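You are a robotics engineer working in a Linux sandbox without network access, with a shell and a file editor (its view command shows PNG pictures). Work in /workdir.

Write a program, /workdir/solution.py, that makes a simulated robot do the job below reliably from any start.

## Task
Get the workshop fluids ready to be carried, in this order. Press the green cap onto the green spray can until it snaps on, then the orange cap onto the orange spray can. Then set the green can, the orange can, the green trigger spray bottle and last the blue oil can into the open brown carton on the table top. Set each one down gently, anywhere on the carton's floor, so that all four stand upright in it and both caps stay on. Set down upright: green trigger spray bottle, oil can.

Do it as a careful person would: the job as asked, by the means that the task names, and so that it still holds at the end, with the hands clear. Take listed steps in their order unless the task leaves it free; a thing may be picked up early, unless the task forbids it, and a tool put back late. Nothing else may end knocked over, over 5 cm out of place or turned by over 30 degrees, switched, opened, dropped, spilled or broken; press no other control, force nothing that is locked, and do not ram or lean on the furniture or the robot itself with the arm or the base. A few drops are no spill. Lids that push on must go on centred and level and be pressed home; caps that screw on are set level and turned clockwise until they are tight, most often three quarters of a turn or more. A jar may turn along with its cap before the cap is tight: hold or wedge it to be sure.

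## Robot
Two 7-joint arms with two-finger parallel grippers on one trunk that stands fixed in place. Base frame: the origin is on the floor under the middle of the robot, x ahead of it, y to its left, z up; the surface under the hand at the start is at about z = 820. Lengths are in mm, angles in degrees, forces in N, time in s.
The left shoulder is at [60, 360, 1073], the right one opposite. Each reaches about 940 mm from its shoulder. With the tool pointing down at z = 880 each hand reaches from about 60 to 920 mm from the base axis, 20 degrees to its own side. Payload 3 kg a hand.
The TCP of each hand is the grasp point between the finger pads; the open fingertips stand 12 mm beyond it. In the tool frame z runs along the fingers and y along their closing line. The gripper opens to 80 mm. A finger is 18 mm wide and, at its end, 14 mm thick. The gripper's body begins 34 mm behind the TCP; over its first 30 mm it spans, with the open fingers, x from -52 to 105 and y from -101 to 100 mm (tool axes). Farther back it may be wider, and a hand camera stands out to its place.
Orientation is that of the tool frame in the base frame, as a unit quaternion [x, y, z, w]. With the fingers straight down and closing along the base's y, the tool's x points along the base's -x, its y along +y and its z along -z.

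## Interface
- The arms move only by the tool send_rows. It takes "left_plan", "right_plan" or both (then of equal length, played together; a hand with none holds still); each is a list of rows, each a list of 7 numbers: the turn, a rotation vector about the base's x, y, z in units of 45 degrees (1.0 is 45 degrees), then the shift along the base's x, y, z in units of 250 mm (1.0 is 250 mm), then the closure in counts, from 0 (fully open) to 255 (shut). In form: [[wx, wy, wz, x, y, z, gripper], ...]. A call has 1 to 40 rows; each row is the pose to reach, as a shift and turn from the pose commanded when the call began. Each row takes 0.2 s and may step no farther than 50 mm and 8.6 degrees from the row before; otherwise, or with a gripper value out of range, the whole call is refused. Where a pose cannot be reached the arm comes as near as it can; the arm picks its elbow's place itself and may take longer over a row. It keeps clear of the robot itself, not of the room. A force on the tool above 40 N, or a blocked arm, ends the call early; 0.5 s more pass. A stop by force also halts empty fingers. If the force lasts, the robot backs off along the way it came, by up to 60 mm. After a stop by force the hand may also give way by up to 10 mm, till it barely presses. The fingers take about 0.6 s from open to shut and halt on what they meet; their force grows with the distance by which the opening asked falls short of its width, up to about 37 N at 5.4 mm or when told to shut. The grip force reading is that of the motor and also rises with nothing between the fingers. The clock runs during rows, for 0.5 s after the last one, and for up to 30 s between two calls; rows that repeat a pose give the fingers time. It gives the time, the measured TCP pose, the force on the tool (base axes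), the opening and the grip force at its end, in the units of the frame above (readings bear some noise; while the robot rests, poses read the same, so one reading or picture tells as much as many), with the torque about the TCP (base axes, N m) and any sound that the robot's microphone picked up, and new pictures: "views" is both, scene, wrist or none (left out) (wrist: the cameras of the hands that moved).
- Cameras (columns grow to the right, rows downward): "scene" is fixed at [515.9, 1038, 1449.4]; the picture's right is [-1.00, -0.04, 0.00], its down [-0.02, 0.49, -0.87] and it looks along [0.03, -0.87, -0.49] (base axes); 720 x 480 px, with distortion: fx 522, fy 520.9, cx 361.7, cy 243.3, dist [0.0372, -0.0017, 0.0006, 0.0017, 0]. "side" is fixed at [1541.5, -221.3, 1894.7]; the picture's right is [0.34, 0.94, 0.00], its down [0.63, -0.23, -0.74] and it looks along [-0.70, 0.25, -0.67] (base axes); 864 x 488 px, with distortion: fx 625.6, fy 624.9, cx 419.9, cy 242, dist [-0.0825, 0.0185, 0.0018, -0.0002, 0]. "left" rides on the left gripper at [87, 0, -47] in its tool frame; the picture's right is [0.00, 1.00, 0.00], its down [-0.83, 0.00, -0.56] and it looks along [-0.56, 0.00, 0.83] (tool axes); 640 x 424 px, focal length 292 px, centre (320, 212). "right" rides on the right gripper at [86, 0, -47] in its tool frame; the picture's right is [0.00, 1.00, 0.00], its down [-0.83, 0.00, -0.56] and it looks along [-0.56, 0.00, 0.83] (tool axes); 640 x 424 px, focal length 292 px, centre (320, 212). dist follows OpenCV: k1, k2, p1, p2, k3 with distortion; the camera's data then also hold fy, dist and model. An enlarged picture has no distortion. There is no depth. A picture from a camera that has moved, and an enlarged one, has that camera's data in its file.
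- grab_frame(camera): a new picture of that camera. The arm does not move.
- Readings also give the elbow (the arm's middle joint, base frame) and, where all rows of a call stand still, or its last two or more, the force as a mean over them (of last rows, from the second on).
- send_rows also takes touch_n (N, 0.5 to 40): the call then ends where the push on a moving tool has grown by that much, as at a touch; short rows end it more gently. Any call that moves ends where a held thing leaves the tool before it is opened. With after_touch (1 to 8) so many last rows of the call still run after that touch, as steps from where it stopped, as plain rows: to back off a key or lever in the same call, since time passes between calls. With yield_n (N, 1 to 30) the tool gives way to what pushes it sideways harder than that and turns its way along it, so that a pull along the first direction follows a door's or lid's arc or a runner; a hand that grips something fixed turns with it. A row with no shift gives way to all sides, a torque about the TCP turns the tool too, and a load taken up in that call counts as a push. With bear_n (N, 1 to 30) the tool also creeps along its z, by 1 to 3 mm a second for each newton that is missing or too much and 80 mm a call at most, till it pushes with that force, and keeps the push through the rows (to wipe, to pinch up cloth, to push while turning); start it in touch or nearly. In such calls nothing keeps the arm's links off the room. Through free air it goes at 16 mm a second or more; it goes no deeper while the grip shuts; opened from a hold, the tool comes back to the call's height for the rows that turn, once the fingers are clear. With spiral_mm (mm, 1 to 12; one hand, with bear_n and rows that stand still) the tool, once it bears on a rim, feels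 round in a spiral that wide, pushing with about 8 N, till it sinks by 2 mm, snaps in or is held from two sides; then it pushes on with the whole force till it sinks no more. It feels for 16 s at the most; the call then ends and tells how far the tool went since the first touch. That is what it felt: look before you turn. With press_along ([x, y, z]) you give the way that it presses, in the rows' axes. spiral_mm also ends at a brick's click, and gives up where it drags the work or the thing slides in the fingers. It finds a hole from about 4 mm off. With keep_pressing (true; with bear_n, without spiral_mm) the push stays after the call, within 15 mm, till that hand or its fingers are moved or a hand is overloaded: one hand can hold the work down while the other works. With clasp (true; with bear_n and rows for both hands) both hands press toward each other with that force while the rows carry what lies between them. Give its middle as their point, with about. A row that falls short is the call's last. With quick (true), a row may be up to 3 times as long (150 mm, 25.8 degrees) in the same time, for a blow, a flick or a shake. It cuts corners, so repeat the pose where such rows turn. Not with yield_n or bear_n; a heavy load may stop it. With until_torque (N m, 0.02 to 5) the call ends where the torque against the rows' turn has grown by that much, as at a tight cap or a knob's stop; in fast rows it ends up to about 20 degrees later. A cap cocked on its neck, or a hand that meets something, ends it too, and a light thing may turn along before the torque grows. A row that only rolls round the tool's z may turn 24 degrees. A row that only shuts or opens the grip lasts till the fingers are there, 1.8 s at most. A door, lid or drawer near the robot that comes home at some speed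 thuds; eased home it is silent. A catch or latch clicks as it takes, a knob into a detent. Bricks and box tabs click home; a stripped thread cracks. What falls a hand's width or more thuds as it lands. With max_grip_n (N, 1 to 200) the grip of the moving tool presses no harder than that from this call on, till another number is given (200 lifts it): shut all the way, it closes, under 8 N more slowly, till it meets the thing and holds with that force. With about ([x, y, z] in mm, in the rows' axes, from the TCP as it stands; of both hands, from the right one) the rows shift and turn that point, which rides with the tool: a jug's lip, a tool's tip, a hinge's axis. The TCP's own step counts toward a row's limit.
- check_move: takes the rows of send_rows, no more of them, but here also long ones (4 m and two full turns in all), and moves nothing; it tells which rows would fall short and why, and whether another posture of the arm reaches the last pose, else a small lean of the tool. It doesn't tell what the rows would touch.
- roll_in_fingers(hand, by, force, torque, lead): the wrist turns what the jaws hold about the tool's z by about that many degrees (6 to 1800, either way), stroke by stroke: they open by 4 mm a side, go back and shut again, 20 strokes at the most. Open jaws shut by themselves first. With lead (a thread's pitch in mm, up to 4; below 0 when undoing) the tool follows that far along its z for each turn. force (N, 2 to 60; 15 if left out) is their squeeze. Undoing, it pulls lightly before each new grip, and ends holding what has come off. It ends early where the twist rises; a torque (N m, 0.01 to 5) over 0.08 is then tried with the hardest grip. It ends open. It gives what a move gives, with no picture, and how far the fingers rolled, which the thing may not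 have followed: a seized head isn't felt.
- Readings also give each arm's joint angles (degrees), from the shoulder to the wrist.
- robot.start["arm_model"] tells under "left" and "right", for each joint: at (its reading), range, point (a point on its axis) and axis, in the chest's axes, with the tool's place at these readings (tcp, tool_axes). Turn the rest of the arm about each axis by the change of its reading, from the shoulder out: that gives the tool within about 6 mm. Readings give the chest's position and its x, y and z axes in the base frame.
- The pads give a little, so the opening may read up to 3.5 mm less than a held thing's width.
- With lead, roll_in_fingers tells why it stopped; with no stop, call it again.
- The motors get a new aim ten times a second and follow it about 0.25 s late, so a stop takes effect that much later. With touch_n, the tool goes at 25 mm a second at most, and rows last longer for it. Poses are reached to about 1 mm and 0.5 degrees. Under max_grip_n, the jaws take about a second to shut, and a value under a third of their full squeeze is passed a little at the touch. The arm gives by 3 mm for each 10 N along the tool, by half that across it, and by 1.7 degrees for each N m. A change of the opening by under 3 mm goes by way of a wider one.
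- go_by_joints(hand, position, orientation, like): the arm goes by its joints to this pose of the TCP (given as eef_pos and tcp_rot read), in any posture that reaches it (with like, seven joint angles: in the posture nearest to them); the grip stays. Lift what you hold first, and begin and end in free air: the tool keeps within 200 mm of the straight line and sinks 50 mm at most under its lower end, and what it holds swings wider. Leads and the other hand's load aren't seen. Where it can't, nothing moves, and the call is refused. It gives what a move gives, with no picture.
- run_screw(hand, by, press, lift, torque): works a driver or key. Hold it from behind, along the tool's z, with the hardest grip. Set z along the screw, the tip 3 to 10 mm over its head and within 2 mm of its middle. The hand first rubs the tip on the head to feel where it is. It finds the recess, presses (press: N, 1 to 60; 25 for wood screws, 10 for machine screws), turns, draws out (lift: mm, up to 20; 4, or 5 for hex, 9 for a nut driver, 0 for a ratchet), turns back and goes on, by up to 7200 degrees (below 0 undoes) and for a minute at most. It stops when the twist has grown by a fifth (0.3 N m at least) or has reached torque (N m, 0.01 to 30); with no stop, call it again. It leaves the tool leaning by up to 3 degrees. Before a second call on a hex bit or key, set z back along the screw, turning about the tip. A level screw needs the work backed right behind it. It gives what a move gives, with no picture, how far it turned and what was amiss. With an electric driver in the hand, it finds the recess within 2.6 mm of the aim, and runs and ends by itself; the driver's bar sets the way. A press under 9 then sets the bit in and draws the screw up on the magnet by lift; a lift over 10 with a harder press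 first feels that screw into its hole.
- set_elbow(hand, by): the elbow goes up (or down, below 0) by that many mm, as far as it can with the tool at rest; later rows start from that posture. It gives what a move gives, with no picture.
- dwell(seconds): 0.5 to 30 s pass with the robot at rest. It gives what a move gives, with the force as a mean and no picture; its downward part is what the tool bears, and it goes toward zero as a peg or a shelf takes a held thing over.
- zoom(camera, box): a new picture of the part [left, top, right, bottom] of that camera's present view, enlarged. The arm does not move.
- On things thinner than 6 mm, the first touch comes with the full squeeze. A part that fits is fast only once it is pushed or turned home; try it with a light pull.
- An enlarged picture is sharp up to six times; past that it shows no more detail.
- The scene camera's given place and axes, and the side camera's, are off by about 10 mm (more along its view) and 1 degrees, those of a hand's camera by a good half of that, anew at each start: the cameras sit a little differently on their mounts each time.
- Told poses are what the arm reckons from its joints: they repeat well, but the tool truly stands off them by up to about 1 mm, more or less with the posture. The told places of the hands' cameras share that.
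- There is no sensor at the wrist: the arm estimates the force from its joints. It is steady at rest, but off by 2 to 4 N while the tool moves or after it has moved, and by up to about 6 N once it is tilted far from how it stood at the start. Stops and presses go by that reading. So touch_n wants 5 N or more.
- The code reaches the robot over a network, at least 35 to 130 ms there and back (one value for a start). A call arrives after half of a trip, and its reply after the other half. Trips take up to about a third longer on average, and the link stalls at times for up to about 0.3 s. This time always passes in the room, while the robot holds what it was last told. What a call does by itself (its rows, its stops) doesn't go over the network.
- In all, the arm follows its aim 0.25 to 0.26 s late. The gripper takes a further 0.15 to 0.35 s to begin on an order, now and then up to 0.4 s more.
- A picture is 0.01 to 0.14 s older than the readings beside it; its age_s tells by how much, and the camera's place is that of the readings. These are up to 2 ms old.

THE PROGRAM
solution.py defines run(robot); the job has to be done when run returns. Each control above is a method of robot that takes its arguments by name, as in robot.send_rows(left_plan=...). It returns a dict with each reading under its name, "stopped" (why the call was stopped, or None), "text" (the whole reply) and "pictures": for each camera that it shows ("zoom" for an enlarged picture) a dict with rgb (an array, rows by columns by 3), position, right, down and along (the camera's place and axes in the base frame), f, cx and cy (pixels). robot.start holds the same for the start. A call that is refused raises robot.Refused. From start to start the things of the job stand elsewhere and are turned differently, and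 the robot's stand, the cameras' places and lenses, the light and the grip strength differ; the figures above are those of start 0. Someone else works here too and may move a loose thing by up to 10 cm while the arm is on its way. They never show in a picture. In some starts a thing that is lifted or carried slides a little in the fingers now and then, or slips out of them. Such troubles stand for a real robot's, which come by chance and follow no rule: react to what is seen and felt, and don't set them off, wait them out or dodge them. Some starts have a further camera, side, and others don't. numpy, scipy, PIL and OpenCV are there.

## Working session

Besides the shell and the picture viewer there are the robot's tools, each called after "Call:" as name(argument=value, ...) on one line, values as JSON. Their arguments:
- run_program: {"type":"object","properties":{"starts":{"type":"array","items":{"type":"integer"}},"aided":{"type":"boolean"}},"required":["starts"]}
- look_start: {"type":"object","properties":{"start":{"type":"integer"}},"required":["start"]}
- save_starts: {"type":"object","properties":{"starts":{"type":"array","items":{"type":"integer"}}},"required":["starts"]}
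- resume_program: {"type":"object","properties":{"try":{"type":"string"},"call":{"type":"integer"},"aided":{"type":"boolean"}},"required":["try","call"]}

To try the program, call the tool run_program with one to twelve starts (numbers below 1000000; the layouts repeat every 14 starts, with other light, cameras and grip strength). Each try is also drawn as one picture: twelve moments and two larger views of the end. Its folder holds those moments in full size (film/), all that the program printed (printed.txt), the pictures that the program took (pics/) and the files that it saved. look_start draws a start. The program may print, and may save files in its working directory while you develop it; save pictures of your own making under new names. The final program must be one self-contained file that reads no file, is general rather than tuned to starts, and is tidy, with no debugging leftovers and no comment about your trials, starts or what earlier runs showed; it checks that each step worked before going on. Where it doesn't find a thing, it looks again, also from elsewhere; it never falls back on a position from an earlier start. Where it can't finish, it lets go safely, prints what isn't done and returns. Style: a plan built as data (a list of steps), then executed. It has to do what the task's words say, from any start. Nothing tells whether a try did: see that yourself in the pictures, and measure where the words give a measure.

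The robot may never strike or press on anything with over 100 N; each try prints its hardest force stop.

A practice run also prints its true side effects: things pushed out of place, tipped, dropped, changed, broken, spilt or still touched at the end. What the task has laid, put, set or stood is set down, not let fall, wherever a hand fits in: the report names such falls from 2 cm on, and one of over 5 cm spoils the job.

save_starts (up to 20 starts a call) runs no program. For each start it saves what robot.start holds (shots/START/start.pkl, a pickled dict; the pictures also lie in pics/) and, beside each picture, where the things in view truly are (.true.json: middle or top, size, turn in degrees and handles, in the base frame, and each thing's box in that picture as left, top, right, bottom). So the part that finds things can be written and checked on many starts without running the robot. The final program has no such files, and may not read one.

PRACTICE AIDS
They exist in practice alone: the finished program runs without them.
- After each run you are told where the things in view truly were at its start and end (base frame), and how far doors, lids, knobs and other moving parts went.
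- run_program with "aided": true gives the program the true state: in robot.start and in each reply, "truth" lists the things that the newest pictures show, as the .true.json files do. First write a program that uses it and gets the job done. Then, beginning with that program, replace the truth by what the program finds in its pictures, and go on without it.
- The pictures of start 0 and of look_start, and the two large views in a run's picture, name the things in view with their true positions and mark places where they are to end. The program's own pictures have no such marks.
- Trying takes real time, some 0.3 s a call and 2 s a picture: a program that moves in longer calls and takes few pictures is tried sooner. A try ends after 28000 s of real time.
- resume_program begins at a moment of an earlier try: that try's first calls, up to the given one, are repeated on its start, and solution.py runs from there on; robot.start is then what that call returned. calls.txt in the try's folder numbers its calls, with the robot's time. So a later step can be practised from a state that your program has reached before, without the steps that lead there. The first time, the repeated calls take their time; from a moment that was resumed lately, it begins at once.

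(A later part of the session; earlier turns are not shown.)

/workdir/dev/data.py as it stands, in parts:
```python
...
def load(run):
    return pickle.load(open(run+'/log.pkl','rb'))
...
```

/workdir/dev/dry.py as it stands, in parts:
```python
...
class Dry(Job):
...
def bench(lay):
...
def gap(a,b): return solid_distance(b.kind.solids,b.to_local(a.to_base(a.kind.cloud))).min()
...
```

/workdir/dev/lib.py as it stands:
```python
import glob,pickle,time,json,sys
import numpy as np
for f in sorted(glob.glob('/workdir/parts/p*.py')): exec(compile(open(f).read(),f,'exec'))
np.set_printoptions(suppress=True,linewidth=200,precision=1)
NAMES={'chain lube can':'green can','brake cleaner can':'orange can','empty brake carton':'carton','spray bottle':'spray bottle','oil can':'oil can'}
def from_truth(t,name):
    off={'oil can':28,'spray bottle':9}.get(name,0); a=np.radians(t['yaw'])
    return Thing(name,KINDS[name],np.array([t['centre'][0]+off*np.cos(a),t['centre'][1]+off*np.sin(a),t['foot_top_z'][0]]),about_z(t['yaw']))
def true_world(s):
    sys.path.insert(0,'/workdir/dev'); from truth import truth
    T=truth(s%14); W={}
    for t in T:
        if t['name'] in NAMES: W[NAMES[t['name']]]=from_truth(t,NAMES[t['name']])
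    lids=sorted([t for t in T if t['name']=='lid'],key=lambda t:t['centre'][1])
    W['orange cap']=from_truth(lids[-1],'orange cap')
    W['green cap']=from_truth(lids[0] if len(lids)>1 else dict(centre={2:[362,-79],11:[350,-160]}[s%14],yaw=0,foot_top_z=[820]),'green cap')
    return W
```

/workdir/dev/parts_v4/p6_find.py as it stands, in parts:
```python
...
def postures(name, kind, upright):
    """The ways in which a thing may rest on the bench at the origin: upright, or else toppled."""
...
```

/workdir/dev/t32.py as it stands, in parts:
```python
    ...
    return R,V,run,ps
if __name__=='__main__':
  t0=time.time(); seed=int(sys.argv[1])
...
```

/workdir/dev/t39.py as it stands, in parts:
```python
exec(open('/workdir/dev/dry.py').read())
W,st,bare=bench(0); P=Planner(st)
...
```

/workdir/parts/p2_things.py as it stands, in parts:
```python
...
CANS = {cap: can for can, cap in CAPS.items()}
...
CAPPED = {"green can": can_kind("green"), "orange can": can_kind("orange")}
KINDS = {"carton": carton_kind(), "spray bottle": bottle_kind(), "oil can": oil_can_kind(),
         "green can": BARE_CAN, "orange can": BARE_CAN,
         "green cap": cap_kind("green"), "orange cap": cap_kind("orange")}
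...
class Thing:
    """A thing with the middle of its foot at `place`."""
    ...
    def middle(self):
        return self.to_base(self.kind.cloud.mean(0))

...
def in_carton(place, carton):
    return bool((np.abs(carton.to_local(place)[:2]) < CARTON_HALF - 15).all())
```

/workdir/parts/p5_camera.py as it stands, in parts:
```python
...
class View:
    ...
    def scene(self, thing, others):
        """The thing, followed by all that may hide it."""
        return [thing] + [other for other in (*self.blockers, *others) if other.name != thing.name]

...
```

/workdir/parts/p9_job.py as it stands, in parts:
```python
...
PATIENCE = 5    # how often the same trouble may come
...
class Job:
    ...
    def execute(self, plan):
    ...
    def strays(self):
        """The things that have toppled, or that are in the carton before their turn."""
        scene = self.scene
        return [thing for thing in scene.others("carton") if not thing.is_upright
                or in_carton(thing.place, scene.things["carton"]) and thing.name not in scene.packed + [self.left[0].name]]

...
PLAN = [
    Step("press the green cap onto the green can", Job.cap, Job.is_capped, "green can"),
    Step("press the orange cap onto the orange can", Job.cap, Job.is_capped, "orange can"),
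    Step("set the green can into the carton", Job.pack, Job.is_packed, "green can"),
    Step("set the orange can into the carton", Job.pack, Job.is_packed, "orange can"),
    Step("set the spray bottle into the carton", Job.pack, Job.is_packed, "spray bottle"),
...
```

Call:
run_program(starts=[62,71,72,94,83,84])

```text
start 62: the program ran to its end; ended at 348 s after 206 calls; force stops 0; side effects: can tipped; can was dropped, not set down; picture: runs/024_start62/film.png
truly, at the start (base frame, mm): chain lube can middle [673.0, -381.0, 901.0], turned 89.0 degrees; brake cleaner can middle [519.0, 395.0, 901.0], turned 4.0 degrees; empty brake carton middle [590.0, 9.0, 865.0], turned -90.0 degrees; spray bottle middle [333.0, 101.0, 932.0], turned -73.0 degrees; oil can middle [321.0, -85.0, 913.0], turned 159.0 degrees; spray bottle trigger middle [324.0, 130.0, 1000.0], turned to -0.0 degrees (shut 0.0, open 20.0); lid middle [410.0, -241.0, 843.0], turned -90.0 degrees; lid middle [400.0, 259.0, 843.0], turned -90.0 degrees; thru axle middle [710.0, 283.0, 864.0], turned -41.0 degrees
truly, at the end (base frame, mm): chain lube can middle [639.0, -104.0, 904.0], turned 117.0 degrees; brake cleaner can middle [529.0, 274.0, 853.0], turned 4.0 degrees; empty brake carton middle [590.0, 9.0, 865.0], turned -90.0 degrees; spray bottle middle [333.0, 101.0, 932.0], turned -73.0 degrees; oil can middle [321.0, -85.0, 913.0], turned 159.0 degrees; spray bottle trigger middle [324.0, 130.0, 1000.0], turned to -0.0 degrees (shut 0.0, open 20.0)
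truly, parts that move: spray bottle trigger turns from 0 (shut) to 20 (open) degrees: -0 at the start, -0 to -0 on the way, -0 at the end; red rebound knob turns from 0 (shut) to 180 (open) degrees: 0 at the start, 0 to 0 on the way, 0 at the end; sliding jaw slides from 0 (shut) to 125 (open) mm: -0 at the start, -0 to -0 on the way, -0 at the end
163 trouble: the left hand has nothing in its fingers
191 trouble: no hand has a way to work on the orange can
226 trouble: no hand has a way to work on the orange can
261 trouble: no hand has a way to work on the orange can
296 trouble: no hand has a way to work on the orange can
330 trouble: no hand has a way to work on the orange can
348 not done: set the orange can into the carton
348 not done: set the spray bottle into the carton
348 not done: set the oil can into the carton

start 71: the program ran to its end; ended at 304 s after 171 calls; force stops 0; side effects: none; picture: runs/024_start71/film.png
truly, at the start (base frame, mm): chain lube can middle [625.0, -455.0, 901.0], turned -115.0 degrees; brake cleaner can middle [444.0, 406.0, 901.0], turned 177.0 degrees; empty brake carton middle [640.0, -60.0, 865.0], turned -90.0 degrees; spray bottle middle [418.0, 60.0, 932.0], turned 158.0 degrees; oil can middle [417.0, -93.0, 913.0], turned -22.0 degrees; spray bottle trigger middle [446.0, 48.0, 1000.0], turned to -0.0 degrees (shut 0.0, open 20.0); thru axle middle [760.0, 233.0, 864.0], turned -41.0 degrees; lid middle [460.0, -310.0, 843.0], turned -90.0 degrees; red rebound knob middle [737.0, 310.0, 839.0], turned to 0.0 degrees (shut 0.0, open 180.0); lid middle [450.0, 190.0, 843.0], turned -90.0 degrees; suspension fork middle [944.0, 237.0, 855.0], turned -39.0 degrees
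truly, at the end (base frame, mm): chain lube can middle [687.0, -85.0, 904.0], turned -76.0 degrees; brake cleaner can middle [590.0, 48.0, 904.0], turned 142.0 degrees; empty brake carton middle [640.0, -60.0, 865.0], turned -90.0 degrees; spray bottle middle [688.0, 32.0, 935.0], turned -75.0 degrees; oil can middle [607.0, -110.0, 916.0], turned -105.0 degrees
truly, parts that move: spray bottle trigger turns from 0 (shut) to 20 (open) degrees: -0 at the start, -0 to -0 on the way, -0 at the end; red rebound knob turns from 0 (shut) to 180 (open) degrees: 0 at the start, 0 to 0 on the way, 0 at the end; sliding jaw slides from 0 (shut) to 125 (open) mm: 0 at the start, 0 to 0 on the way, 0 at the end

start 72: the program ran to its end; ended at 299 s after 173 calls; force stops 0; side effects: none; picture: runs/024_start72/film.png
truly, at the start (base frame, mm): chain lube can middle [401.0, -332.0, 901.0], turned 118.0 degrees; brake cleaner can middle [742.0, 191.0, 901.0], turned -26.0 degrees; empty brake carton middle [655.0, -55.0, 865.0], turned -135.0 degrees; spray bottle middle [590.0, 230.0, 932.0], turned -52.0 degrees; oil can middle [453.0, 109.0, 913.0], turned 53.0 degrees; spray bottle trigger middle [571.0, 254.0, 1000.0], turned to -0.0 degrees (shut 0.0, open 20.0); lid middle [708.0, 282.0, 843.0], turned -135.0 degrees; lid middle [362.0, -79.0, 843.0], turned -135.0 degrees
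truly, at the end (base frame, mm): chain lube can middle [611.0, -168.0, 904.0], turned 128.0 degrees; brake cleaner can middle [541.0, -96.0, 904.0], turned -36.0 degrees; empty brake carton middle [655.0, -55.0, 865.0], turned -135.0 degrees; spray bottle middle [651.0, -59.0, 935.0], turned -16.0 degrees; oil can middle [720.0, 5.0, 916.0], turned 105.0 degrees; parts brush middle [580.0, -495.0, 837.0], turned -125.0 degrees
truly, parts that move: spray bottle trigger turns from 0 (shut) to 20 (open) degrees: -0 at the start, -0 to -0 on the way, -0 at the end; sliding jaw slides from 0 (shut) to 125 (open) mm: 0 at the start, 0 to 0 on the way, 0 at the end; red rebound knob turns from 0 (shut) to 180 (open) degrees: 0 at the start, 0 to 0 on the way, 0 at the end

start 94: the program ran to its end; ended at 311 s after 176 calls; force stops 0; side effects: none; picture: runs/024_start94/film.png
truly, at the start (base frame, mm): chain lube can middle [659.0, -475.0, 901.0], turned 149.0 degrees; brake cleaner can middle [543.0, 415.0, 901.0], turned 64.0 degrees; empty brake carton middle [639.0, 5.0, 865.0], turned 87.0 degrees; spray bottle middle [389.0, 122.0, 932.0], turned 179.0 degrees; oil can middle [363.0, -52.0, 913.0], turned -9.0 degrees; spray bottle trigger middle [419.0, 122.0, 1000.0], turned to -0.0 degrees (shut 0.0, open 20.0); lid middle [459.0, 250.0, 843.0], turned -90.0 degrees; lid middle [469.0, -250.0, 843.0], turned -90.0 degrees; thru axle middle [710.0, 383.0, 864.0], turned -41.0 degrees; parts brush middle [810.0, -390.0, 837.0], turned -80.0 degrees; red rebound knob middle [687.0, 460.0, 839.0], turned to 0.0 degrees (shut 0.0, open 180.0)
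truly, at the end (base frame, mm): chain lube can middle [588.0, -22.0, 904.0], turned -174.0 degrees; brake cleaner can middle [695.0, 110.0, 904.0], turned 42.0 degrees; empty brake carton middle [639.0, 5.0, 865.0], turned 87.0 degrees; spray bottle middle [607.0, 100.0, 935.0], turned -123.0 degrees; oil can middle [670.0, -45.0, 916.0], turned -78.0 degrees
truly, parts that move: spray bottle trigger turns from 0 (shut) to 20 (open) degrees: -0 at the start, -0 to -0 on the way, -0 at the end; red rebound knob turns from 0 (shut) to 180 (open) degrees: 0 at the start, 0 to 0 on the way, 0 at the end; sliding jaw slides from 0 (shut) to 125 (open) mm: 0 at the start, 0 to 0 on the way, 0 at the end

start 83: the program ran to its end; ended at 298 s after 174 calls; force stops 0; side effects: none; picture: runs/024_start83/film.png
truly, at the start (base frame, mm): chain lube can middle [827.0, -302.0, 901.0], turned -38.0 degrees; brake cleaner can middle [635.0, 447.0, 901.0], turned 164.0 degrees; empty brake carton middle [786.0, -47.0, 865.0], turned -79.0 degrees; spray bottle middle [683.0, 323.0, 932.0], turned -103.0 degrees; oil can middle [523.0, 95.0, 913.0], turned 6.0 degrees; spray bottle trigger middle [690.0, 353.0, 1000.0], turned to -0.0 degrees (shut 0.0, open 20.0); lid middle [600.0, 282.0, 843.0], turned -90.0 degrees; lid middle [610.0, -218.0, 843.0], turned -90.0 degrees
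truly, at the end (base frame, mm): chain lube can middle [842.0, -97.0, 904.0], turned 9.0 degrees; brake cleaner can middle [817.0, 72.0, 904.0], turned 165.0 degrees; empty brake carton middle [786.0, -47.0, 865.0], turned -79.0 degrees; spray bottle middle [721.0, 10.0, 935.0], turned -79.0 degrees; oil can middle [773.0, -111.0, 916.0], turned -109.0 degrees
truly, parts that move: spray bottle trigger turns from 0 (shut) to 20 (open) degrees: -0 at the start, -0 to -0 on the way, -0 at the end; sliding jaw slides from 0 (shut) to 125 (open) mm: 0 at the start, 0 to 0 on the way, 0 at the end; red rebound knob turns from 0 (shut) to 180 (open) degrees: 0 at the start, 0 to 0 on the way, 0 at the end

start 84: the program ran to its end; ended at 298 s after 176 calls; force stops 0; side effects: none; picture: runs/024_start84/film.png
truly, at the start (base frame, mm): chain lube can middle [792.0, -263.0, 901.0], turned 49.0 degrees; brake cleaner can middle [670.0, 584.0, 901.0], turned -109.0 degrees; empty brake carton middle [790.0, 94.0, 865.0], turned -90.0 degrees; spray bottle middle [550.0, 215.0, 932.0], turned -99.0 degrees; oil can middle [516.0, 69.0, 913.0], turned -179.0 degrees; spray bottle trigger middle [555.0, 246.0, 1000.0], turned to -0.0 degrees (shut 0.0, open 20.0); lid middle [610.0, -156.0, 843.0], turned -90.0 degrees; lid middle [600.0, 344.0, 843.0], turned -90.0 degrees
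truly, at the end (base frame, mm): chain lube can middle [837.0, -18.0, 904.0], turned 8.0 degrees; brake cleaner can middle [737.0, -13.0, 904.0], turned -129.0 degrees; empty brake carton middle [790.0, 94.0, 865.0], turned -90.0 degrees; spray bottle middle [823.0, 93.0, 935.0], turned 164.0 degrees; oil can middle [792.0, 182.0, 916.0], turned 150.0 degrees
truly, parts that move: spray bottle trigger turns from 0 (shut) to 20 (open) degrees: -0 at the start, -0 to -0 on the way, -0 at the end; sliding jaw slides from 0 (shut) to 125 (open) mm: 0 at the start, 0 to 0 on the way, 0 at the end; red rebound knob turns from 0 (shut) to 180 (open) degrees: 0 at the start, 0 to 0 on the way, 0 at the end
```

```bash
cd /workdir/dev; export OPENBLAS_NUM_THREADS=1; python3 t34.py | tail -5; grep -n -B8 -A3 "nothing in" ../runs/024_start62/trace.txt | cut -c1-200; grep "^locate" ../runs/024_start62/trace.txt | head -2;  grep -n "^look" ../runs/024_start62/trace.txt | sed -n 28,45p | tr '\n' ' '; python3 rp.py 024_start62 30 32 34 36 38 40
```

```text
22 82 [('cap', 'SLIP', 28), ('oil', 3.3, -30, -0.4)]
23 94 [('bottle', 'SLIP', 0)]
23 96 [('cap', 25.1, 28, -1.5), ('cap', 'SLIP', 0), ('cap', 24.0, 0, -0.3)]
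23 98 [('can', 'SLIP', 34)]
24 62 [('cap', 16.0, -15, -0.8), ('can', 'SLIP', 0)]
92-151.8 l [460.2, 433.7, 1151.9, -22.4, 9.0] F[0.9, -0.3, -2.0] w79.6  
93-153.8 l [520.4, 397.2, 1054.3, 5.0, 0.0] F[-1.0, -0.9, -1.1] w79.6  
94-look 27 left take
95-155.3 l [520.5, 397.3, 1040.0, 5.0, 0.0] F[-0.2, -2.6, -1.5] w79.6  
96-159.3 l [520.4, 396.8, 969.3, 5.0, 0.0] F[-0.1, -1.4, 0.2] w79.6  
97-look 28 left take
98-161.5 l [520.4, 396.5, 969.4, 5.0, 0.0] F[0.1, -1.8, 0.6] w65.5  
99-163.1 l [520.5, 396.6, 999.6, 5.0, 0.0] F[-1.4, 0.1, -4.8] w65.5  
100:## trouble: the left hand has nothing in its fingers
101-168.8 l [520.4, 396.9, 1087.4, 5.0, 0.1] F[-1.2, -2.7, -1.6] w80.0  
102-170.5 l [519.8, 396.9, 1127.5, 5.0, 0.2] F[-0.6, -1.3, 0.5] w80.0  
103-172.5 l [460.2, 434.0, 1188.7, -22.4, 9.1] F[0.9, -1.9, -1.4] w80.0  
locate 12 missing [] carton[591, 9, 820]y90t0 spray bottle[335, 93, 820]y-74t0 oil can[295, -75, 820]y159t0 green cap[411, -242, 820]y0t0 green can[675, -382, 820]y0t0 orange cap[400, 259, 820]y0t0 orange can[519, 395, 820]y0t0
locate 12 missing [] carton[591, 9, 820]y90t0 spray bottle[335, 93, 820]y-73t0 oil can[295, -75, 820]y159t0 green can[640, -105, 823]y30t0 orange can[523, 354, 853]y-86t90
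94:look 27 left take 97:look 28 left take 105:look 29 left survey 106:look 30 right survey 108:look 31 left survey 109:look 32 right survey 111:look 33 left survey 112:look 34 right survey 114:look 35 left survey 115:look 36 right survey 117:look 37 left survey 118:look 38 right survey 120:look 39 left survey 121:look 40 right survey 128:look 41 left survey 129:look 42 right survey 131:look 43 left survey 132:look 44 right survey 
```

View /workdir/dev/m1.png

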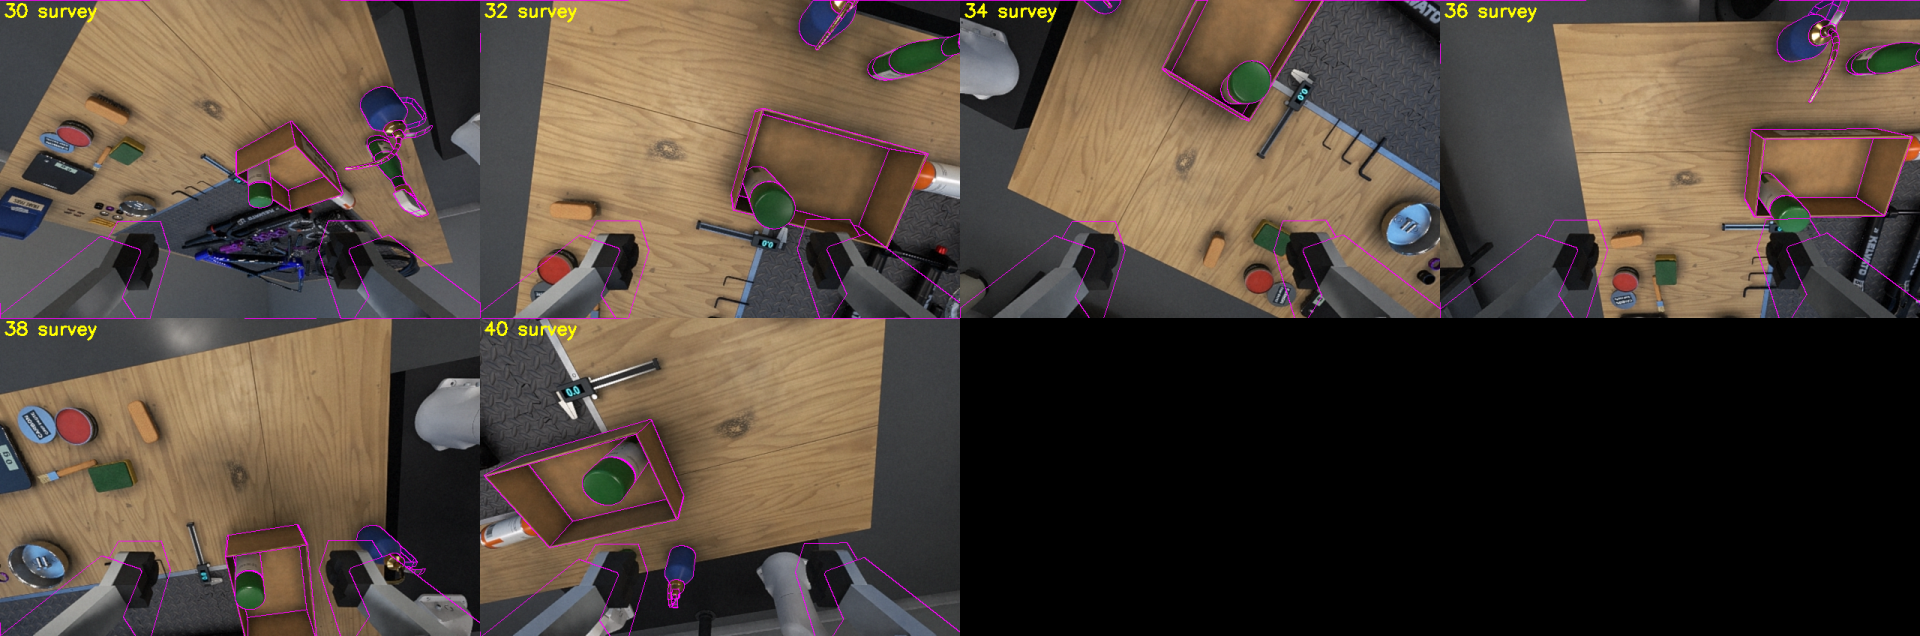

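```bash
cd /workdir/dev; export OPENBLAS_NUM_THREADS=1; cat > t40.py <<'EOF'
# Monte-Carlo of toppled landings: python3 t40.py SEED SECS names
exec(open('/workdir/dev/dry.py').read())
import os
def states(lay):
    f=f'/workdir/dev/cache/states{lay}.pkl'
    if not os.path.exists(f):
        W,st,bare=bench(lay); S={}
        class D(Dry):
            def take(s,t,pick):
                S.setdefault(t.name,([(x.name,x.kind is CAPPED.get(x.name),x.place,x.axes) for x in s.scene.things.values()],set(s.scene.snapped),list(s.scene.packed))); Dry.take(s,t,pick)
        globals()['print']=lambda *a:0; D(W,st,bare).execute(PLAN); globals()['print']=builtins.print
        pickle.dump(S,open(f,'wb'))
    return pickle.load(open(f,'rb'))
def case(seed,names):
    rng=np.random.default_rng(seed); lay=int(rng.integers(14)); W0,st,bare=bench(lay); name=names[rng.integers(len(names))]
    th,sn,pk=states(lay)[name]; W={p[0]:Thing(p[0],CAPPED[p[0]] if p[1] else KINDS[p[0]],p[2],p[3]) for p in th}
    goal=W[CANS.get(name,'carton')].place; xmin=min(b[0] for b in bare)-70; B=np.array(bare)
    P=[p for p in postures(name,W[name].kind,False) if name in CANS or p.tilt<120]
    if name in CANS: P=[p for p in P if p.tilt<120] if rng.random()<.6 else [p for p in P if p.tilt>120]
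    while True:
        p=P[rng.integers(len(P))]; at=W[name].place+(goal-W[name].place)*max(0,rng.uniform(-.4,.7))+rng.normal(0,85,3); at[2]=0
        t=replace(p,place=p.place+at)
        if t.middle[0]>xmin and np.linalg.norm(B-t.middle,axis=1).min()<170 and all(gap(t,o)>0 and not(o.name=='carton' and in_carton(t.middle,o)) for o in W.values() if o.name!=name): break
    W[name]=t; return lay,name,W,st,bare,sn,pk
def play(seed,names):
    lay,name,W,st,bare,sn,pk=case(seed,names)
    out=[]; globals()['print']=lambda *a:out.append(' '.join(map(str,a))); J=Dry(W,st,bare); J.scene.snapped=set(sn); J.scene.packed=list(pk)
    class Done(Exception): pass
    work=J.work
    def w():
        if J.scene.things[name].is_upright and not J.strays(): raise Done
        work()
    J.work=w; t0=time.process_time()
    try: J.execute(PLAN); ok=not any('not done' in o for o in out)
    except Done: ok=True
    finally: globals()['print']=builtins.print
    t=W[name]; g=min((gap(t,o),o.name) for o in W.values() if o.name!=name)
    return ok,f"{seed} L{lay} {name} {'ok' if ok else 'FAIL'} {t.middle.round()[:2]} dir{np.degrees(np.arctan2(t.axes[1,2],t.axes[0,2])):.0f} t{t.tilt:.0f} gap{g[0]:.0f} {g[1]} {J.moves} {sorted(set(o[9:45] for o in out if o.startswith('trouble')))} {time.process_time()-t0:.0f}s"
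if __name__=='__main__':
    names=sys.argv[3].split(','); PATIENCE=2; t0=time.time(); n=bad=0
    for seed in (range(int(sys.argv[1]),10**6) if ',' not in sys.argv[1] else map(int,filter(None,sys.argv[1].split(',')))):
        if time.time()-t0>float(sys.argv[2]): break
        ok,line=play(seed,names); n+=1; bad+=not ok; print(line,flush=True)
    print(n,'runs',bad,'failed')
EOF
(python3 t40.py 0 400 'green can,orange can' > o1.txt 2>&1 &  python3 t40.py 1000 400 'spray bottle' > o2.txt 2>&1; wait); grep -v " ok " o1.txt o2.txt | cut -c8-190
```

```text
0 L11 orange can FAIL [808. 124.] dir180 t90 gap79 carton [] ['no hand has a way to work on the ora'] 1s
7 L13 orange can FAIL [750. 406.] dir-48 t90 gap24 spray bottle ['spray bottle', 'spray bottle'] ['no hand has a way to work on the ora'] 3s
9 L5 orange can FAIL [761. 369.] dir-24 t90 gap144 carton [] ['no hand has a way to work on the ora'] 1s
12 L8 green can FAIL [ 689. -184.] dir-12 t90 gap1 carton [] ['no hand has a way to work on the gre'] 1s
13 L12 orange can FAIL [737. 189.] dir-72 t90 gap65 carton [] ['no hand has a way to work on the ora'] 1s
18 L12 green can FAIL [ 883. -384.] dir-72 t90 gap1 carton [] ['no hand has a way to work on the gre'] 1s
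20 L12 green can FAIL [ 899. -485.] dir84 t90 gap105 carton [] ['no hand has a way to work on the gre'] 1s
29 L13 green can FAIL [ 675. -422.] dir36 t90 gap120 carton ['green can', 'green can', 'green can'] ['the right hand has no free way'] 4s
32 L12 green can FAIL [ 927. -570.] dir-60 t90 gap189 carton [] ['no hand has a way to work on the gre'] 1s
34 L0 green can FAIL [ 834. -210.] dir36 t90 gap66 carton [] ['no hand has a way to work on the gre'] 1s
38 L3 green can FAIL [ 917. -236.] dir84 t90 gap27 carton [] ['no hand has a way to work on the gre'] 1s
41 L9 orange can FAIL [741. 316.] dir-72 t90 gap24 carton [] ['no hand has a way to work on the ora'] 1s
43 L7 orange can FAIL [663. 357.] dir-24 t90 gap76 carton ['spray bottle'] ['no hand has a way to work on the ora'] 2s
44 L9 green can FAIL [ 920. -299.] dir-72 t90 gap92 carton [] ['no hand has a way to work on the gre'] 1s
54 L4 green can FAIL [ 984. -393.] dir108 t90 gap210 carton [] ['no hand has a way to work on the gre'] 1s
56 L5 orange can FAIL [705. 186.] dir24 t90 gap0 carton [] ['no hand has a way to work on the ora'] 0s
59 L11 orange can FAIL [798.  90.] dir-96 t90 gap44 carton [] ['no hand has a way to work on the ora'] 1s
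60 L2 green can FAIL [ 294. -439.] dir132 t90 gap331 carton [] ['no hand has a way to work on the gre'] 1s
64 L7 orange can FAIL [769. 422.] dir-60 t90 gap119 carton [] ['no hand has a way to work on the ora'] 1s
65 L2 green can FAIL [ 337. -323.] dir180 t90 gap170 carton [] ['no hand has a way to work on the gre'] 1s
74 L2 orange can FAIL [757. 174.] dir180 t90 gap15 carton [] ['no hand has a way to work on the ora'] 0s
76 L7 orange can FAIL [778. 308.] dir168 t90 gap56 carton [] ['no hand has a way to work on the ora'] 0s
81 L0 green can FAIL [ 890. -246.] dir72 t90 gap86 carton [] ['no hand has a way to work on the gre'] 1s
88 L7 green can FAIL [ 816. -225.] dir-24 t90 gap50 carton ['green can', 'green can', 'green can'] ['the right hand has no free way'] 4s
90 L9 green can FAIL [ 864. -343.] dir24 t90 gap164 carton [] ['no hand has a way to work on the gre'] 1s
96 L11 orange can FAIL [885. 126.] dir-96 t90 gap132 carton [] ['no hand has a way to work on the ora'] 0s
102 L6 green can FAIL [ 541. -234.] dir-168 t90 gap33 carton [] ['no hand has a way to work on the gre'] 1s
107 L1 orange can FAIL [625. 207.] dir-36 t90 gap28 carton [] ['no hand has a way to work on the ora'] 1s
109 L7 orange can FAIL [793. 338.] dir-132 t90 gap38 carton [] ['no hand has a way to work on the ora'] 0s
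112 L2 green can FAIL [ 495. -263.] dir36 t90 gap9 carton [] ['no hand has a way to work on the gre'] 1s
114 L2 orange can FAIL [811. 274.] dir-48 t90 gap135 spray bottle [] ['no hand has a way to work on the ora'] 0s
119 L5 orange can FAIL [719. 197.] dir-156 t90 gap3 carton ['oil can'] ['no hand has a way to work on the ora'] 1s
126 L4 green can FAIL [1033. -274.] dir24 t90 gap177 carton [] ['no hand has a way to work on the gre'] 1s
129 L7 green can FAIL [ 712. -165.] dir84 t90 gap5 carton [] ['no hand has a way to work on the gre'] 1s
136 L13 green can FAIL [ 962. -232.] dir-144 t90 gap33 carton [] ['no hand has a way to work on the gre'] 1s
138 L9 orange can FAIL [763. 192.] dir-84 t90 gap1 carton [] ['no hand has a way to work on the ora'] 0s
142 L0 green can FAIL [ 868. -138.] dir180 t90 gap39 carton [] ['no hand has a way to work on the gre'] 1s
143 L12 green can FAIL [ 902. -595.] dir-120 t90 gap215 carton [] ['no hand has a way to work on the gre'] 1s
149 L4 green can FAIL [ 921. -389.] dir-72 t90 gap187 carton [] ['no hand has a way to work on the gre'] 1s
155 L1 green can FAIL [ 635. -299.] dir-12 t90 gap29 carton [] ['no hand has a way to work on the gre'] 1s
157 L0 green can FAIL [ 953. -303.] dir-60 t90 gap151 carton [] ['no hand has a way to work on the gre'] 1s
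158 L5 orange can FAIL [630. 356.] dir12 t90 gap66 spray bottle ['orange can', 'orange can', 'orange can'] ['the left hand has no free way'] 4s
164 L7 green can FAIL [ 851. -275.] dir36 t90 gap91 carton [] ['no hand has a way to work on the gre'] 1s
170 L11 orange can FAIL [937. 128.] dir-144 t90 gap166 carton [] ['no hand has a way to work on the ora'] 0s
172 L4 green can FAIL [ 895. -267.] dir-36 t90 gap69 carton [] ['no hand has a way to work on the gre'] 1s
174 L4 orange can FAIL [787. 235.] dir0 t90 gap1 carton [] ['no hand has a way to work on the ora'] 1s
177 L9 green can FAIL [ 889. -272.] dir-84 t90 gap66 carton [] ['no hand has a way to work on the gre'] 1s
182 L10 green can FAIL [ 703. -474.] dir12 t90 gap271 carton [] ['no hand has a way to work on the gre'] 1s
183 L13 orange can FAIL [801. 241.] dir-36 t90 gap16 spray bottle ['spray bottle'] ['no hand has a way to work on the ora'] 2s
186 L0 orange can FAIL [680. 420.] dir-132 t90 gap91 carton [] ['no hand has a way to work on the ora'] 1s
195 L3 green can FAIL [ 745. -259.] dir48 t90 gap13 carton [] ['no hand has a way to work on the gre'] 1s
196 L3 orange can FAIL [671. 364.] dir-36 t90 gap126 carton ['orange can', 'orange can', 'orange can'] ['the left hand has no free way'] 4s
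199 L5 orange can FAIL [665. 330.] dir-36 t90 gap91 carton ['orange can', 'orange can', 'orange can'] ['the left hand has no free way'] 4s
203 L4 orange can FAIL [779. 298.] dir-24 t90 gap31 carton [] ['no hand has a way to work on the ora'] 0s
207 L1 green can FAIL [ 698. -289.] dir168 t90 gap20 carton [] ['no hand has a way to work on the gre'] 1s
208 L12 orange can FAIL [737. 226.] dir-60 t90 gap104 carton [] ['no hand has a way to work on the ora'] 1s
213 L2 orange can FAIL [780. 188.] dir144 t90 gap55 spray bottle [] ['no hand has a way to work on the ora'] 0s
216 L13 orange can FAIL [720. 499.] dir72 t90 gap39 spray bottle ['orange can', 'orange can', 'orange can'] ['the left hand has no free way'] 5s
222 L5 green can FAIL [ 637. -226.] dir120 t90 gap65 carton [] ['no hand has a way to work on the gre'] 1s
225 L12 orange can FAIL [697. 124.] dir-48 t90 gap6 carton ['spray bottle'] ['no hand has a way to work on the ora'] 2s
227 L5 green can FAIL [ 871. -545.] dir84 t90 gap294 carton [] ['no hand has a way to work on the gre'] 1s
233 L1 green can FAIL [ 744. -485.] dir24 t90 gap213 carton [] ['no hand has a way to work on the gre'] 1s
235 L9 green can FAIL [ 966. -376.] dir-12 t90 gap209 carton [] ['no hand has a way to work on the gre'] 0s
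238 L9 green can FAIL [ 904. -247.] dir96 t90 gap42 carton [] ['no hand has a way to work on the gre'] 0s
241 L6 green can FAIL [ 686. -252.] dir48 t90 gap33 carton [] ['no hand has a way to work on the gre'] 1s
243 L12 green can FAIL [ 885. -582.] dir-48 t90 gap205 carton [] ['no hand has a way to work on the gre'] 0s
244 L13 green can FAIL [ 797. -311.] dir12 t90 gap66 carton [] ['no hand has a way to work on the gre'] 1s
246 L9 green can FAIL [ 946. -181.] dir-168 t90 gap40 carton [] ['no hand has a way to work on the gre'] 0s
248 L7 orange can FAIL [737. 327.] dir-36 t90 gap40 carton ['spray bottle'] ['no hand has a way to work on the ora'] 1s
249 L9 orange can FAIL [726. 278.] dir-12 t90 gap27 carton [] ['no hand has a way to work on the ora'] 0s
255 L2 orange can FAIL [909. 134.] dir-156 t90 gap58 carton [] ['no hand has a way to work on the ora'] 0s
256 L6 orange can FAIL [324. 390.] dir-156 t90 gap185 spray bottle [] ['no hand has a way to work on the ora'] 0s
258 L7 green can FAIL [ 715. -202.] dir-24 t90 gap39 carton [] ['no hand has a way to work on the gre'] 1s
259 L2 orange can FAIL [777. 168.] dir156 t90 gap35 carton [] ['no hand has a way to work on the ora'] 0s
263 L11 green can FAIL [ 471. -398.] dir36 t90 gap30 carton [] ['no hand has a way to work on the gre'] 1s
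265 L10 green can FAIL [ 737. -474.] dir24 t90 gap261 carton [] ['no hand has a way to work on the gre'] 1s
266 L5 green can FAIL [ 773. -214.] dir12 t90 gap3 carton [] ['no hand has a way to work on the gre'] 1s
269 L12 green can FAIL [ 866. -428.] dir-168 t90 gap98 carton ['green can', 'green can', 'green can'] ['the right hand has no free way'] 3s
272 L1 green can FAIL [ 746. -293.] dir48 t90 gap21 carton [] ['no hand has a way to work on the gre'] 0s
275 L3 orange can FAIL [655. 342.] dir-36 t90 gap104 carton ['orange can', 'orange can', 'orange can'] ['the left hand has no free way'] 3s
281 L7 green can FAIL [ 960. -218.] dir-72 t90 gap54 carton [] ['no hand has a way to work on the gre'] 1s
285 L10 green can FAIL [ 598. -226.] dir156 t90 gap13 carton [] ['no hand has a way to work on the gre'] 1s
286 L4 green can FAIL [ 890. -364.] dir84 t90 gap155 carton [] ['no hand has a way to work on the gre'] 0s
290 L3 green can FAIL [ 862. -369.] dir60 t90 gap118 carton [] ['no hand has a way to work on the gre'] 0s
291 L0 green can FAIL [ 688. -147.] dir36 t90 gap2 carton [] ['no hand has a way to work on the gre'] 1s
297 L2 green can FAIL [ 337. -357.] dir-120 t90 gap186 carton [] ['no hand has a way to work on the gre'] 1s
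301 L3 green can FAIL [ 725. -291.] dir48 t90 gap44 carton [] ['no hand has a way to work on the gre'] 1s
311 L4 green can FAIL [ 889. -249.] dir72 t90 gap42 carton [] ['no hand has a way to work on the gre'] 0s
312 L0 orange can FAIL [705. 434.] dir-60 t90 gap88 carton [] ['no hand has a way to work on the ora'] 1s
316 L0 orange can FAIL [742. 368.] dir156 t90 gap49 carton [] ['no hand has a way to work on the ora'] 0s
318 L1 orange can FAIL [667. 221.] dir-60 t90 gap27 carton [] ['no hand has a way to work on the ora'] 1s
319 L12 green can FAIL [ 926. -643.] dir-84 t90 gap268 carton [] ['no hand has a way to work on the gre'] 1s
326 L3 green can FAIL [ 866. -118.] dir180 t90 gap5 carton [] ['no hand has a way to work on the gre'] 1s
329 L9 green can FAIL [ 976. -511.] dir-72 t90 gap311 carton [] ['no hand has a way to work on the gre'] 1s
330 L7 orange can FAIL [758. 372.] dir-36 t90 gap87 carton [] ['no hand has a way to work on the ora'] 0s
335 L1 green can FAIL [ 625. -350.] dir36 t90 gap53 carton [] ['no hand has a way to work on the gre'] 1s
336 L5 orange can FAIL [689. 196.] dir36 t90 gap8 oil can [] ['no hand has a way to work on the ora'] 0s
337 L4 green can FAIL [ 774. -380.] dir48 t90 gap171 carton [] ['no hand has a way to work on the gre'] 1s
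344 L2 orange can FAIL [820. 136.] dir144 t90 gap44 carton [] ['no hand has a way to work on the ora'] 0s
347 L9 green can FAIL [ 879. -241.] dir120 t90 gap31 carton [] ['no hand has a way to work on the gre'] 1s
348 L3 green can FAIL [1001. -277.] dir-132 t90 gap147 carton [] ['no hand has a way to work on the gre'] 1s
349 L10 green can FAIL [ 710. -275.] dir72 t90 gap25 carton [] ['no hand has a way to work on the gre'] 1s
353 L2 orange can FAIL [786. 171.] dir168 t90 gap27 carton [] ['no hand has a way to work on the ora'] 0s
354 L9 orange can FAIL [639. 314.] dir12 t90 gap76 spray bottle ['orange can', 'orange can', 'orange can'] ['the left hand has no free way'] 3s
364 L7 green can FAIL [ 917. -284.] dir36 t90 gap137 carton [] ['no hand has a way to work on the gre'] 1s
366 L0 green can FAIL [ 789. -199.] dir72 t90 gap38 carton [] ['no hand has a way to work on the gre'] 1s
368 L13 green can FAIL [ 769. -267.] dir-156 t90 gap0 carton [] ['no hand has a way to work on the gre'] 1s
371 L13 green can FAIL [ 964. -207.] dir24 t90 gap8 carton [] ['no hand has a way to work on the gre'] 1s
376 L5 green can FAIL [ 940. -305.] dir-120 t90 gap69 carton ['green can', 'green can', 'green can'] ['the right hand has no free way'] 5s
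385 runs 109 failed
1000 L2 spray bottle FAIL [754. 317.] dir12 t95 gap125 carton ['spray bottle', 'spray bottle', 'spray bottle'] ['the left hand has no free way'] 4s
1015 L7 spray bottle FAIL [606. 153.] dir96 t95 gap5 carton [] ['no hand has a way to work on the spr'] 0s
1019 L4 spray bottle FAIL [557. 149.] dir84 t95 gap35 carton [] ['no hand has a way to work on the spr'] 0s
1030 L5 spray bottle FAIL [503. 244.] dir132 t95 gap82 oil can [] ['no hand has a way to work on the spr'] 0s
1036 L5 spray bottle FAIL [504. 274.] dir156 t95 gap101 oil can [] ['no hand has a way to work on the spr'] 0s
1041 L12 spray bottle FAIL [623. -73.] dir0 t95 gap2 carton [] ['no hand has a way to work on the spr'] 0s
1044 L3 spray bottle FAIL [595.  66.] dir84 t95 gap6 carton [] ['no hand has a way to work on the spr'] 0s
1048 L10 spray bottle FAIL [410. 111.] dir48 t95 gap16 carton [] ['no hand has a way to work on the spr'] 0s
1050 L4 spray bottle FAIL [562. 130.] dir-72 t95 gap5 carton [] ['no hand has a way to work on the spr'] 0s
1053 L4 spray bottle FAIL [596. 144.] dir72 t95 gap1 carton [] ['no hand has a way to work on the spr'] 0s
1058 L13 spray bottle FAIL [812. 349.] dir24 t95 gap152 carton [] ['no hand has a way to work on the spr'] 0s
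1061 L13 spray bottle FAIL [789. 245.] dir-156 t95 gap52 carton [] ['no hand has a way to work on the spr'] 0s
1069 L7 spray bottle FAIL [619. 267.] dir-12 t95 gap1 carton [] ['no hand has a way to work on the spr'] 0s
1083 L7 spray bottle FAIL [549. 264.] dir156 t95 gap55 carton [] ['no hand has a way to work on the spr'] 0s
1092 L13 spray bottle FAIL [684. 186.] dir12 t95 gap2 oil can [] ['no hand has a way to work on the spr'] 0s
1099 L3 spray bottle FAIL [556. 104.] dir-60 t95 gap2 carton [] ['no hand has a way to work on the spr'] 0s
1102 L5 spray bottle FAIL [733. 264.] dir-12 t95 gap24 carton [] ['no hand has a way to work on the spr'] 0s
1108 L12 spray bottle FAIL [628. 123.] dir0 t95 gap39 carton [] ['no hand has a way to work on the spr'] 0s
1109 L8 spray bottle FAIL [404. 110.] dir-48 t95 gap0 carton [] ['no hand has a way to work on the spr'] 0s
1116 L2 spray bottle FAIL [793. 282.] dir12 t95 gap84 carton [] ['no hand has a way to work on the spr'] 0s
1119 L12 spray bottle FAIL [628.  35.] dir-84 t95 gap3 carton [] ['no hand has a way to work on the spr'] 0s
1120 L8 spray bottle FAIL [421. 170.] dir-72 t95 gap16 oil can [] ['no hand has a way to work on the spr'] 0s
1121 L3 spray bottle FAIL [622. 221.] dir-108 t95 gap15 carton [] ['no hand has a way to work on the spr'] 0s
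1123 L3 spray bottle FAIL [592. 145.] dir-96 t95 gap23 carton [] ['no hand has a way to work on the spr'] 0s
1125 L8 spray bottle FAIL [406. 150.] dir48 t95 gap18 oil can [] ['no hand has a way to work on the spr'] 0s
1130 L8 spray bottle FAIL [427. 234.] dir132 t95 gap34 carton [] ['no hand has a way to work on the spr'] 0s
1134 L9 spray bottle FAIL [651. 238.] dir-108 t95 gap2 carton [] ['no hand has a way to work on the spr'] 0s
1141 L10 spray bottle FAIL [427. 168.] dir-60 t95 gap8 carton [] ['no hand has a way to work on the spr'] 0s
1147 L3 spray bottle FAIL [571. 218.] dir-96 t95 gap45 carton [] ['no hand has a way to work on the spr'] 0s
1150 L12 spray bottle FAIL [612. -36.] dir-96 t95 gap18 carton [] ['no hand has a way to work on the spr'] 0s
1175 L7 spray bottle FAIL [500. 293.] dir-156 t95 gap105 carton [] ['no hand has a way to work on the spr'] 0s
1179 L6 spray bottle FAIL [365. 171.] dir-48 t95 gap1 carton [] ['no hand has a way to work on the spr'] 0s
1181 L11 spray bottle FAIL [455. 244.] dir144 t95 gap189 carton [] ['no hand has a way to work on the spr'] 0s
1191 L1 spray bottle FAIL [516. 197.] dir0 t95 gap42 carton [] ['no hand has a way to work on the spr'] 0s
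1199 L8 spray bottle FAIL [400. 249.] dir144 t95 gap71 carton [] ['no hand has a way to work on the spr'] 0s
1206 L3 spray bottle FAIL [553. 101.] dir-168 t95 gap11 carton [] ['no hand has a way to work on the spr'] 0s
1208 L9 spray bottle FAIL [506. 269.] dir-168 t95 gap91 carton [] ['no hand has a way to work on the spr'] 0s
1213 L0 spray bottle FAIL [505. 280.] dir168 t95 gap96 carton [] ['no hand has a way to work on the spr'] 0s
1217 L6 spray bottle FAIL [607. 241.] dir-12 t95 gap8 carton [] ['no hand has a way to work on the spr'] 0s
1220 L6 spray bottle FAIL [399.  55.] dir96 t95 gap29 carton [] ['no hand has a way to work on the spr'] 0s
1225 L6 spray bottle FAIL [356. 156.] dir48 t95 gap46 carton [] ['no hand has a way to work on the spr'] 0s
1248 L9 spray bottle FAIL [574. 146.] dir-48 t95 gap0 carton [] ['no hand has a way to work on the spr'] 0s
1249 L4 spray bottle FAIL [612. 254.] dir0 t95 gap13 carton [] ['no hand has a way to work on the spr'] 0s
1253 L3 spray bottle FAIL [562. 156.] dir48 t95 gap27 carton [] ['no hand has a way to work on the spr'] 0s
1254 L7 spray bottle FAIL [556. 307.] dir-168 t95 gap70 carton [] ['no hand has a way to work on the spr'] 0s
1259 L9 spray bottle FAIL [ 757. -189.] dir0 t95 gap18 carton [] ['no hand has a way to work on the spr'] 0s
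1261 L11 spray bottle FAIL [617. 152.] dir-144 t95 gap65 carton [] ['no hand has a way to work on the spr'] 0s
1269 L3 spray bottle FAIL [618.  93.] dir0 t95 gap3 carton [] ['no hand has a way to work on the spr'] 0s
1270 L2 spray bottle FAIL [652. 235.] dir-24 t95 gap25 carton [] ['no hand has a way to work on the spr'] 0s
1273 L12 spray bottle FAIL [615. -19.] dir-84 t95 gap8 carton [] ['no hand has a way to work on the spr'] 0s
1276 L7 spray bottle FAIL [588. 201.] dir60 t95 gap26 carton [] ['no hand has a way to work on the spr'] 0s
1278 L9 spray bottle FAIL [528. 232.] dir144 t95 gap63 oil can [] ['no hand has a way to work on the spr'] 0s
1279 L1 spray bottle FAIL [458. 141.] dir36 t95 gap36 carton [] ['no hand has a way to work on the spr'] 0s
1280 L9 spray bottle FAIL [527. 236.] dir144 t95 gap65 carton [] ['no hand has a way to work on the spr'] 0s
1283 L12 spray bottle FAIL [646.  85.] dir36 t95 gap23 carton [] ['no hand has a way to work on the spr'] 0s
1284 L1 spray bottle FAIL [420. 102.] dir60 t95 gap60 carton [] ['no hand has a way to work on the spr'] 0s
1307 L2 spray bottle FAIL [791. 283.] dir0 t95 gap100 carton [] ['no hand has a way to work on the spr'] 0s
1313 L9 spray bottle FAIL [574. 178.] dir48 t95 gap18 oil can [] ['no hand has a way to work on the spr'] 0s
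1316 L11 spray bottle FAIL [552.  96.] dir12 t95 gap29 carton [] ['no hand has a way to work on the spr'] 0s
1319 L6 spray bottle FAIL [367.  15.] dir-60 t95 gap15 oil can [] ['no hand has a way to work on the spr'] 0s
1323 L0 spray bottle FAIL [628.  58.] dir-96 t95 gap0 carton [] ['no hand has a way to work on the spr'] 0s
1326 L2 spray bottle FAIL [727. 229.] dir-48 t95 gap38 carton [] ['no hand has a way to work on the spr'] 0s
1330 L1 spray bottle FAIL [441.  94.] dir36 t95 gap11 carton [] ['no hand has a way to work on the spr'] 0s
1339 L11 spray bottle FAIL [576. 111.] dir-132 t95 gap46 carton [] ['no hand has a way to work on the spr'] 0s
1346 L4 spray bottle FAIL [533. 160.] dir48 t95 gap21 carton [] ['no hand has a way to work on the spr'] 0s
1348 L10 spray bottle FAIL [405. 256.] dir120 t95 gap65 carton [] ['no hand has a way to work on the spr'] 0s
1360 L4 spray bottle FAIL [542. 137.] dir48 t95 gap1 carton [] ['no hand has a way to work on the spr'] 0s
1361 L12 spray bottle FAIL [594.  96.] dir-96 t95 gap57 carton [] ['no hand has a way to work on the spr'] 0s
1369 L7 spray bottle FAIL [765. 307.] dir24 t95 gap4 carton ['spray bottle', 'spray bottle', 'spray bottle'] ['the left hand has no free way'] 3s
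1374 L2 spray bottle FAIL [776. 216.] dir-72 t95 gap7 carton [] ['no hand has a way to work on the spr'] 0s
1376 L3 spray bottle FAIL [561. 137.] dir0 t95 gap0 carton [] ['no hand has a way to work on the spr'] 0s
1379 L6 spray bottle FAIL [390.  69.] dir0 t95 gap6 carton [] ['no hand has a way to work on the spr'] 0s
1381 L3 spray bottle FAIL [579. 113.] dir-84 t95 gap25 carton [] ['no hand has a way to work on the spr'] 0s
1388 L8 spray bottle FAIL [410. 175.] dir48 t95 gap43 oil can [] ['no hand has a way to work on the spr'] 0s
1389 L3 spray bottle FAIL [586.  97.] dir-96 t95 gap24 carton [] ['no hand has a way to work on the spr'] 0s
1390 L11 spray bottle FAIL [577. 146.] dir-96 t95 gap9 carton [] ['no hand has a way to work on the spr'] 0s
1391 L8 spray bottle FAIL [403. 214.] dir120 t95 gap55 carton [] ['no hand has a way to work on the spr'] 0s
1394 L0 spray bottle FAIL [571. 205.] dir48 t95 gap11 carton [] ['no hand has a way to work on the spr'] 0s
1396 L10 spray bottle FAIL [446. 252.] dir24 t95 gap68 carton [] ['no hand has a way to work on the spr'] 0s
1397 L12 spray bottle FAIL [583.  27.] dir24 t95 gap1 carton [] ['no hand has a way to work on the spr'] 0s
1398 L3 spray bottle FAIL [542. 135.] dir-72 t95 gap29 carton [] ['no hand has a way to work on the spr'] 0s
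1413 L4 spray bottle FAIL [539. 147.] dir-132 t95 gap16 carton [] ['no hand has a way to work on the spr'] 0s
1421 L2 spray bottle FAIL [793. 334.] dir-36 t95 gap174 carton [] ['no hand has a way to work on the spr'] 0s
1422 L13 spray bottle FAIL [799. 378.] dir60 t95 gap151 carton ['spray bottle', 'spray bottle', 'spray bottle'] ['the left hand has no free way'] 3s
1425 L2 spray bottle FAIL [653. 180.] dir12 t95 gap6 carton [] ['no hand has a way to work on the spr'] 0s
1429 L9 spray bottle FAIL [557. 267.] dir168 t95 gap53 carton [] ['no hand has a way to work on the spr'] 0s
1431 L0 spray bottle FAIL [584. 268.] dir12 t95 gap0 carton [] ['no hand has a way to work on the spr'] 0s
1433 L6 spray bottle FAIL [395. -12.] dir-84 t95 gap22 oil can [] ['no hand has a way to work on the spr'] 0s
1434 L9 spray bottle FAIL [591. 234.] dir36 t95 gap41 carton [] ['no hand has a way to work on the spr'] 0s
1438 L1 spray bottle FAIL [534. 155.] dir12 t95 gap8 carton [] ['no hand has a way to work on the spr'] 0s
1445 L5 spray bottle FAIL [593. 173.] dir36 t95 gap13 oil can [] ['no hand has a way to work on the spr'] 0s
1454 L10 spray bottle FAIL [470. 211.] dir-120 t95 gap39 carton [] ['no hand has a way to work on the spr'] 0s
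1456 L3 spray bottle FAIL [846. 240.] dir-12 t95 gap20 carton [] ['no hand has a way to work on the spr'] 0s
1457 L3 spray bottle FAIL [577. 102.] dir-72 t95 gap2 carton [] ['no hand has a way to work on the spr'] 0s
463 runs 94 failed
```

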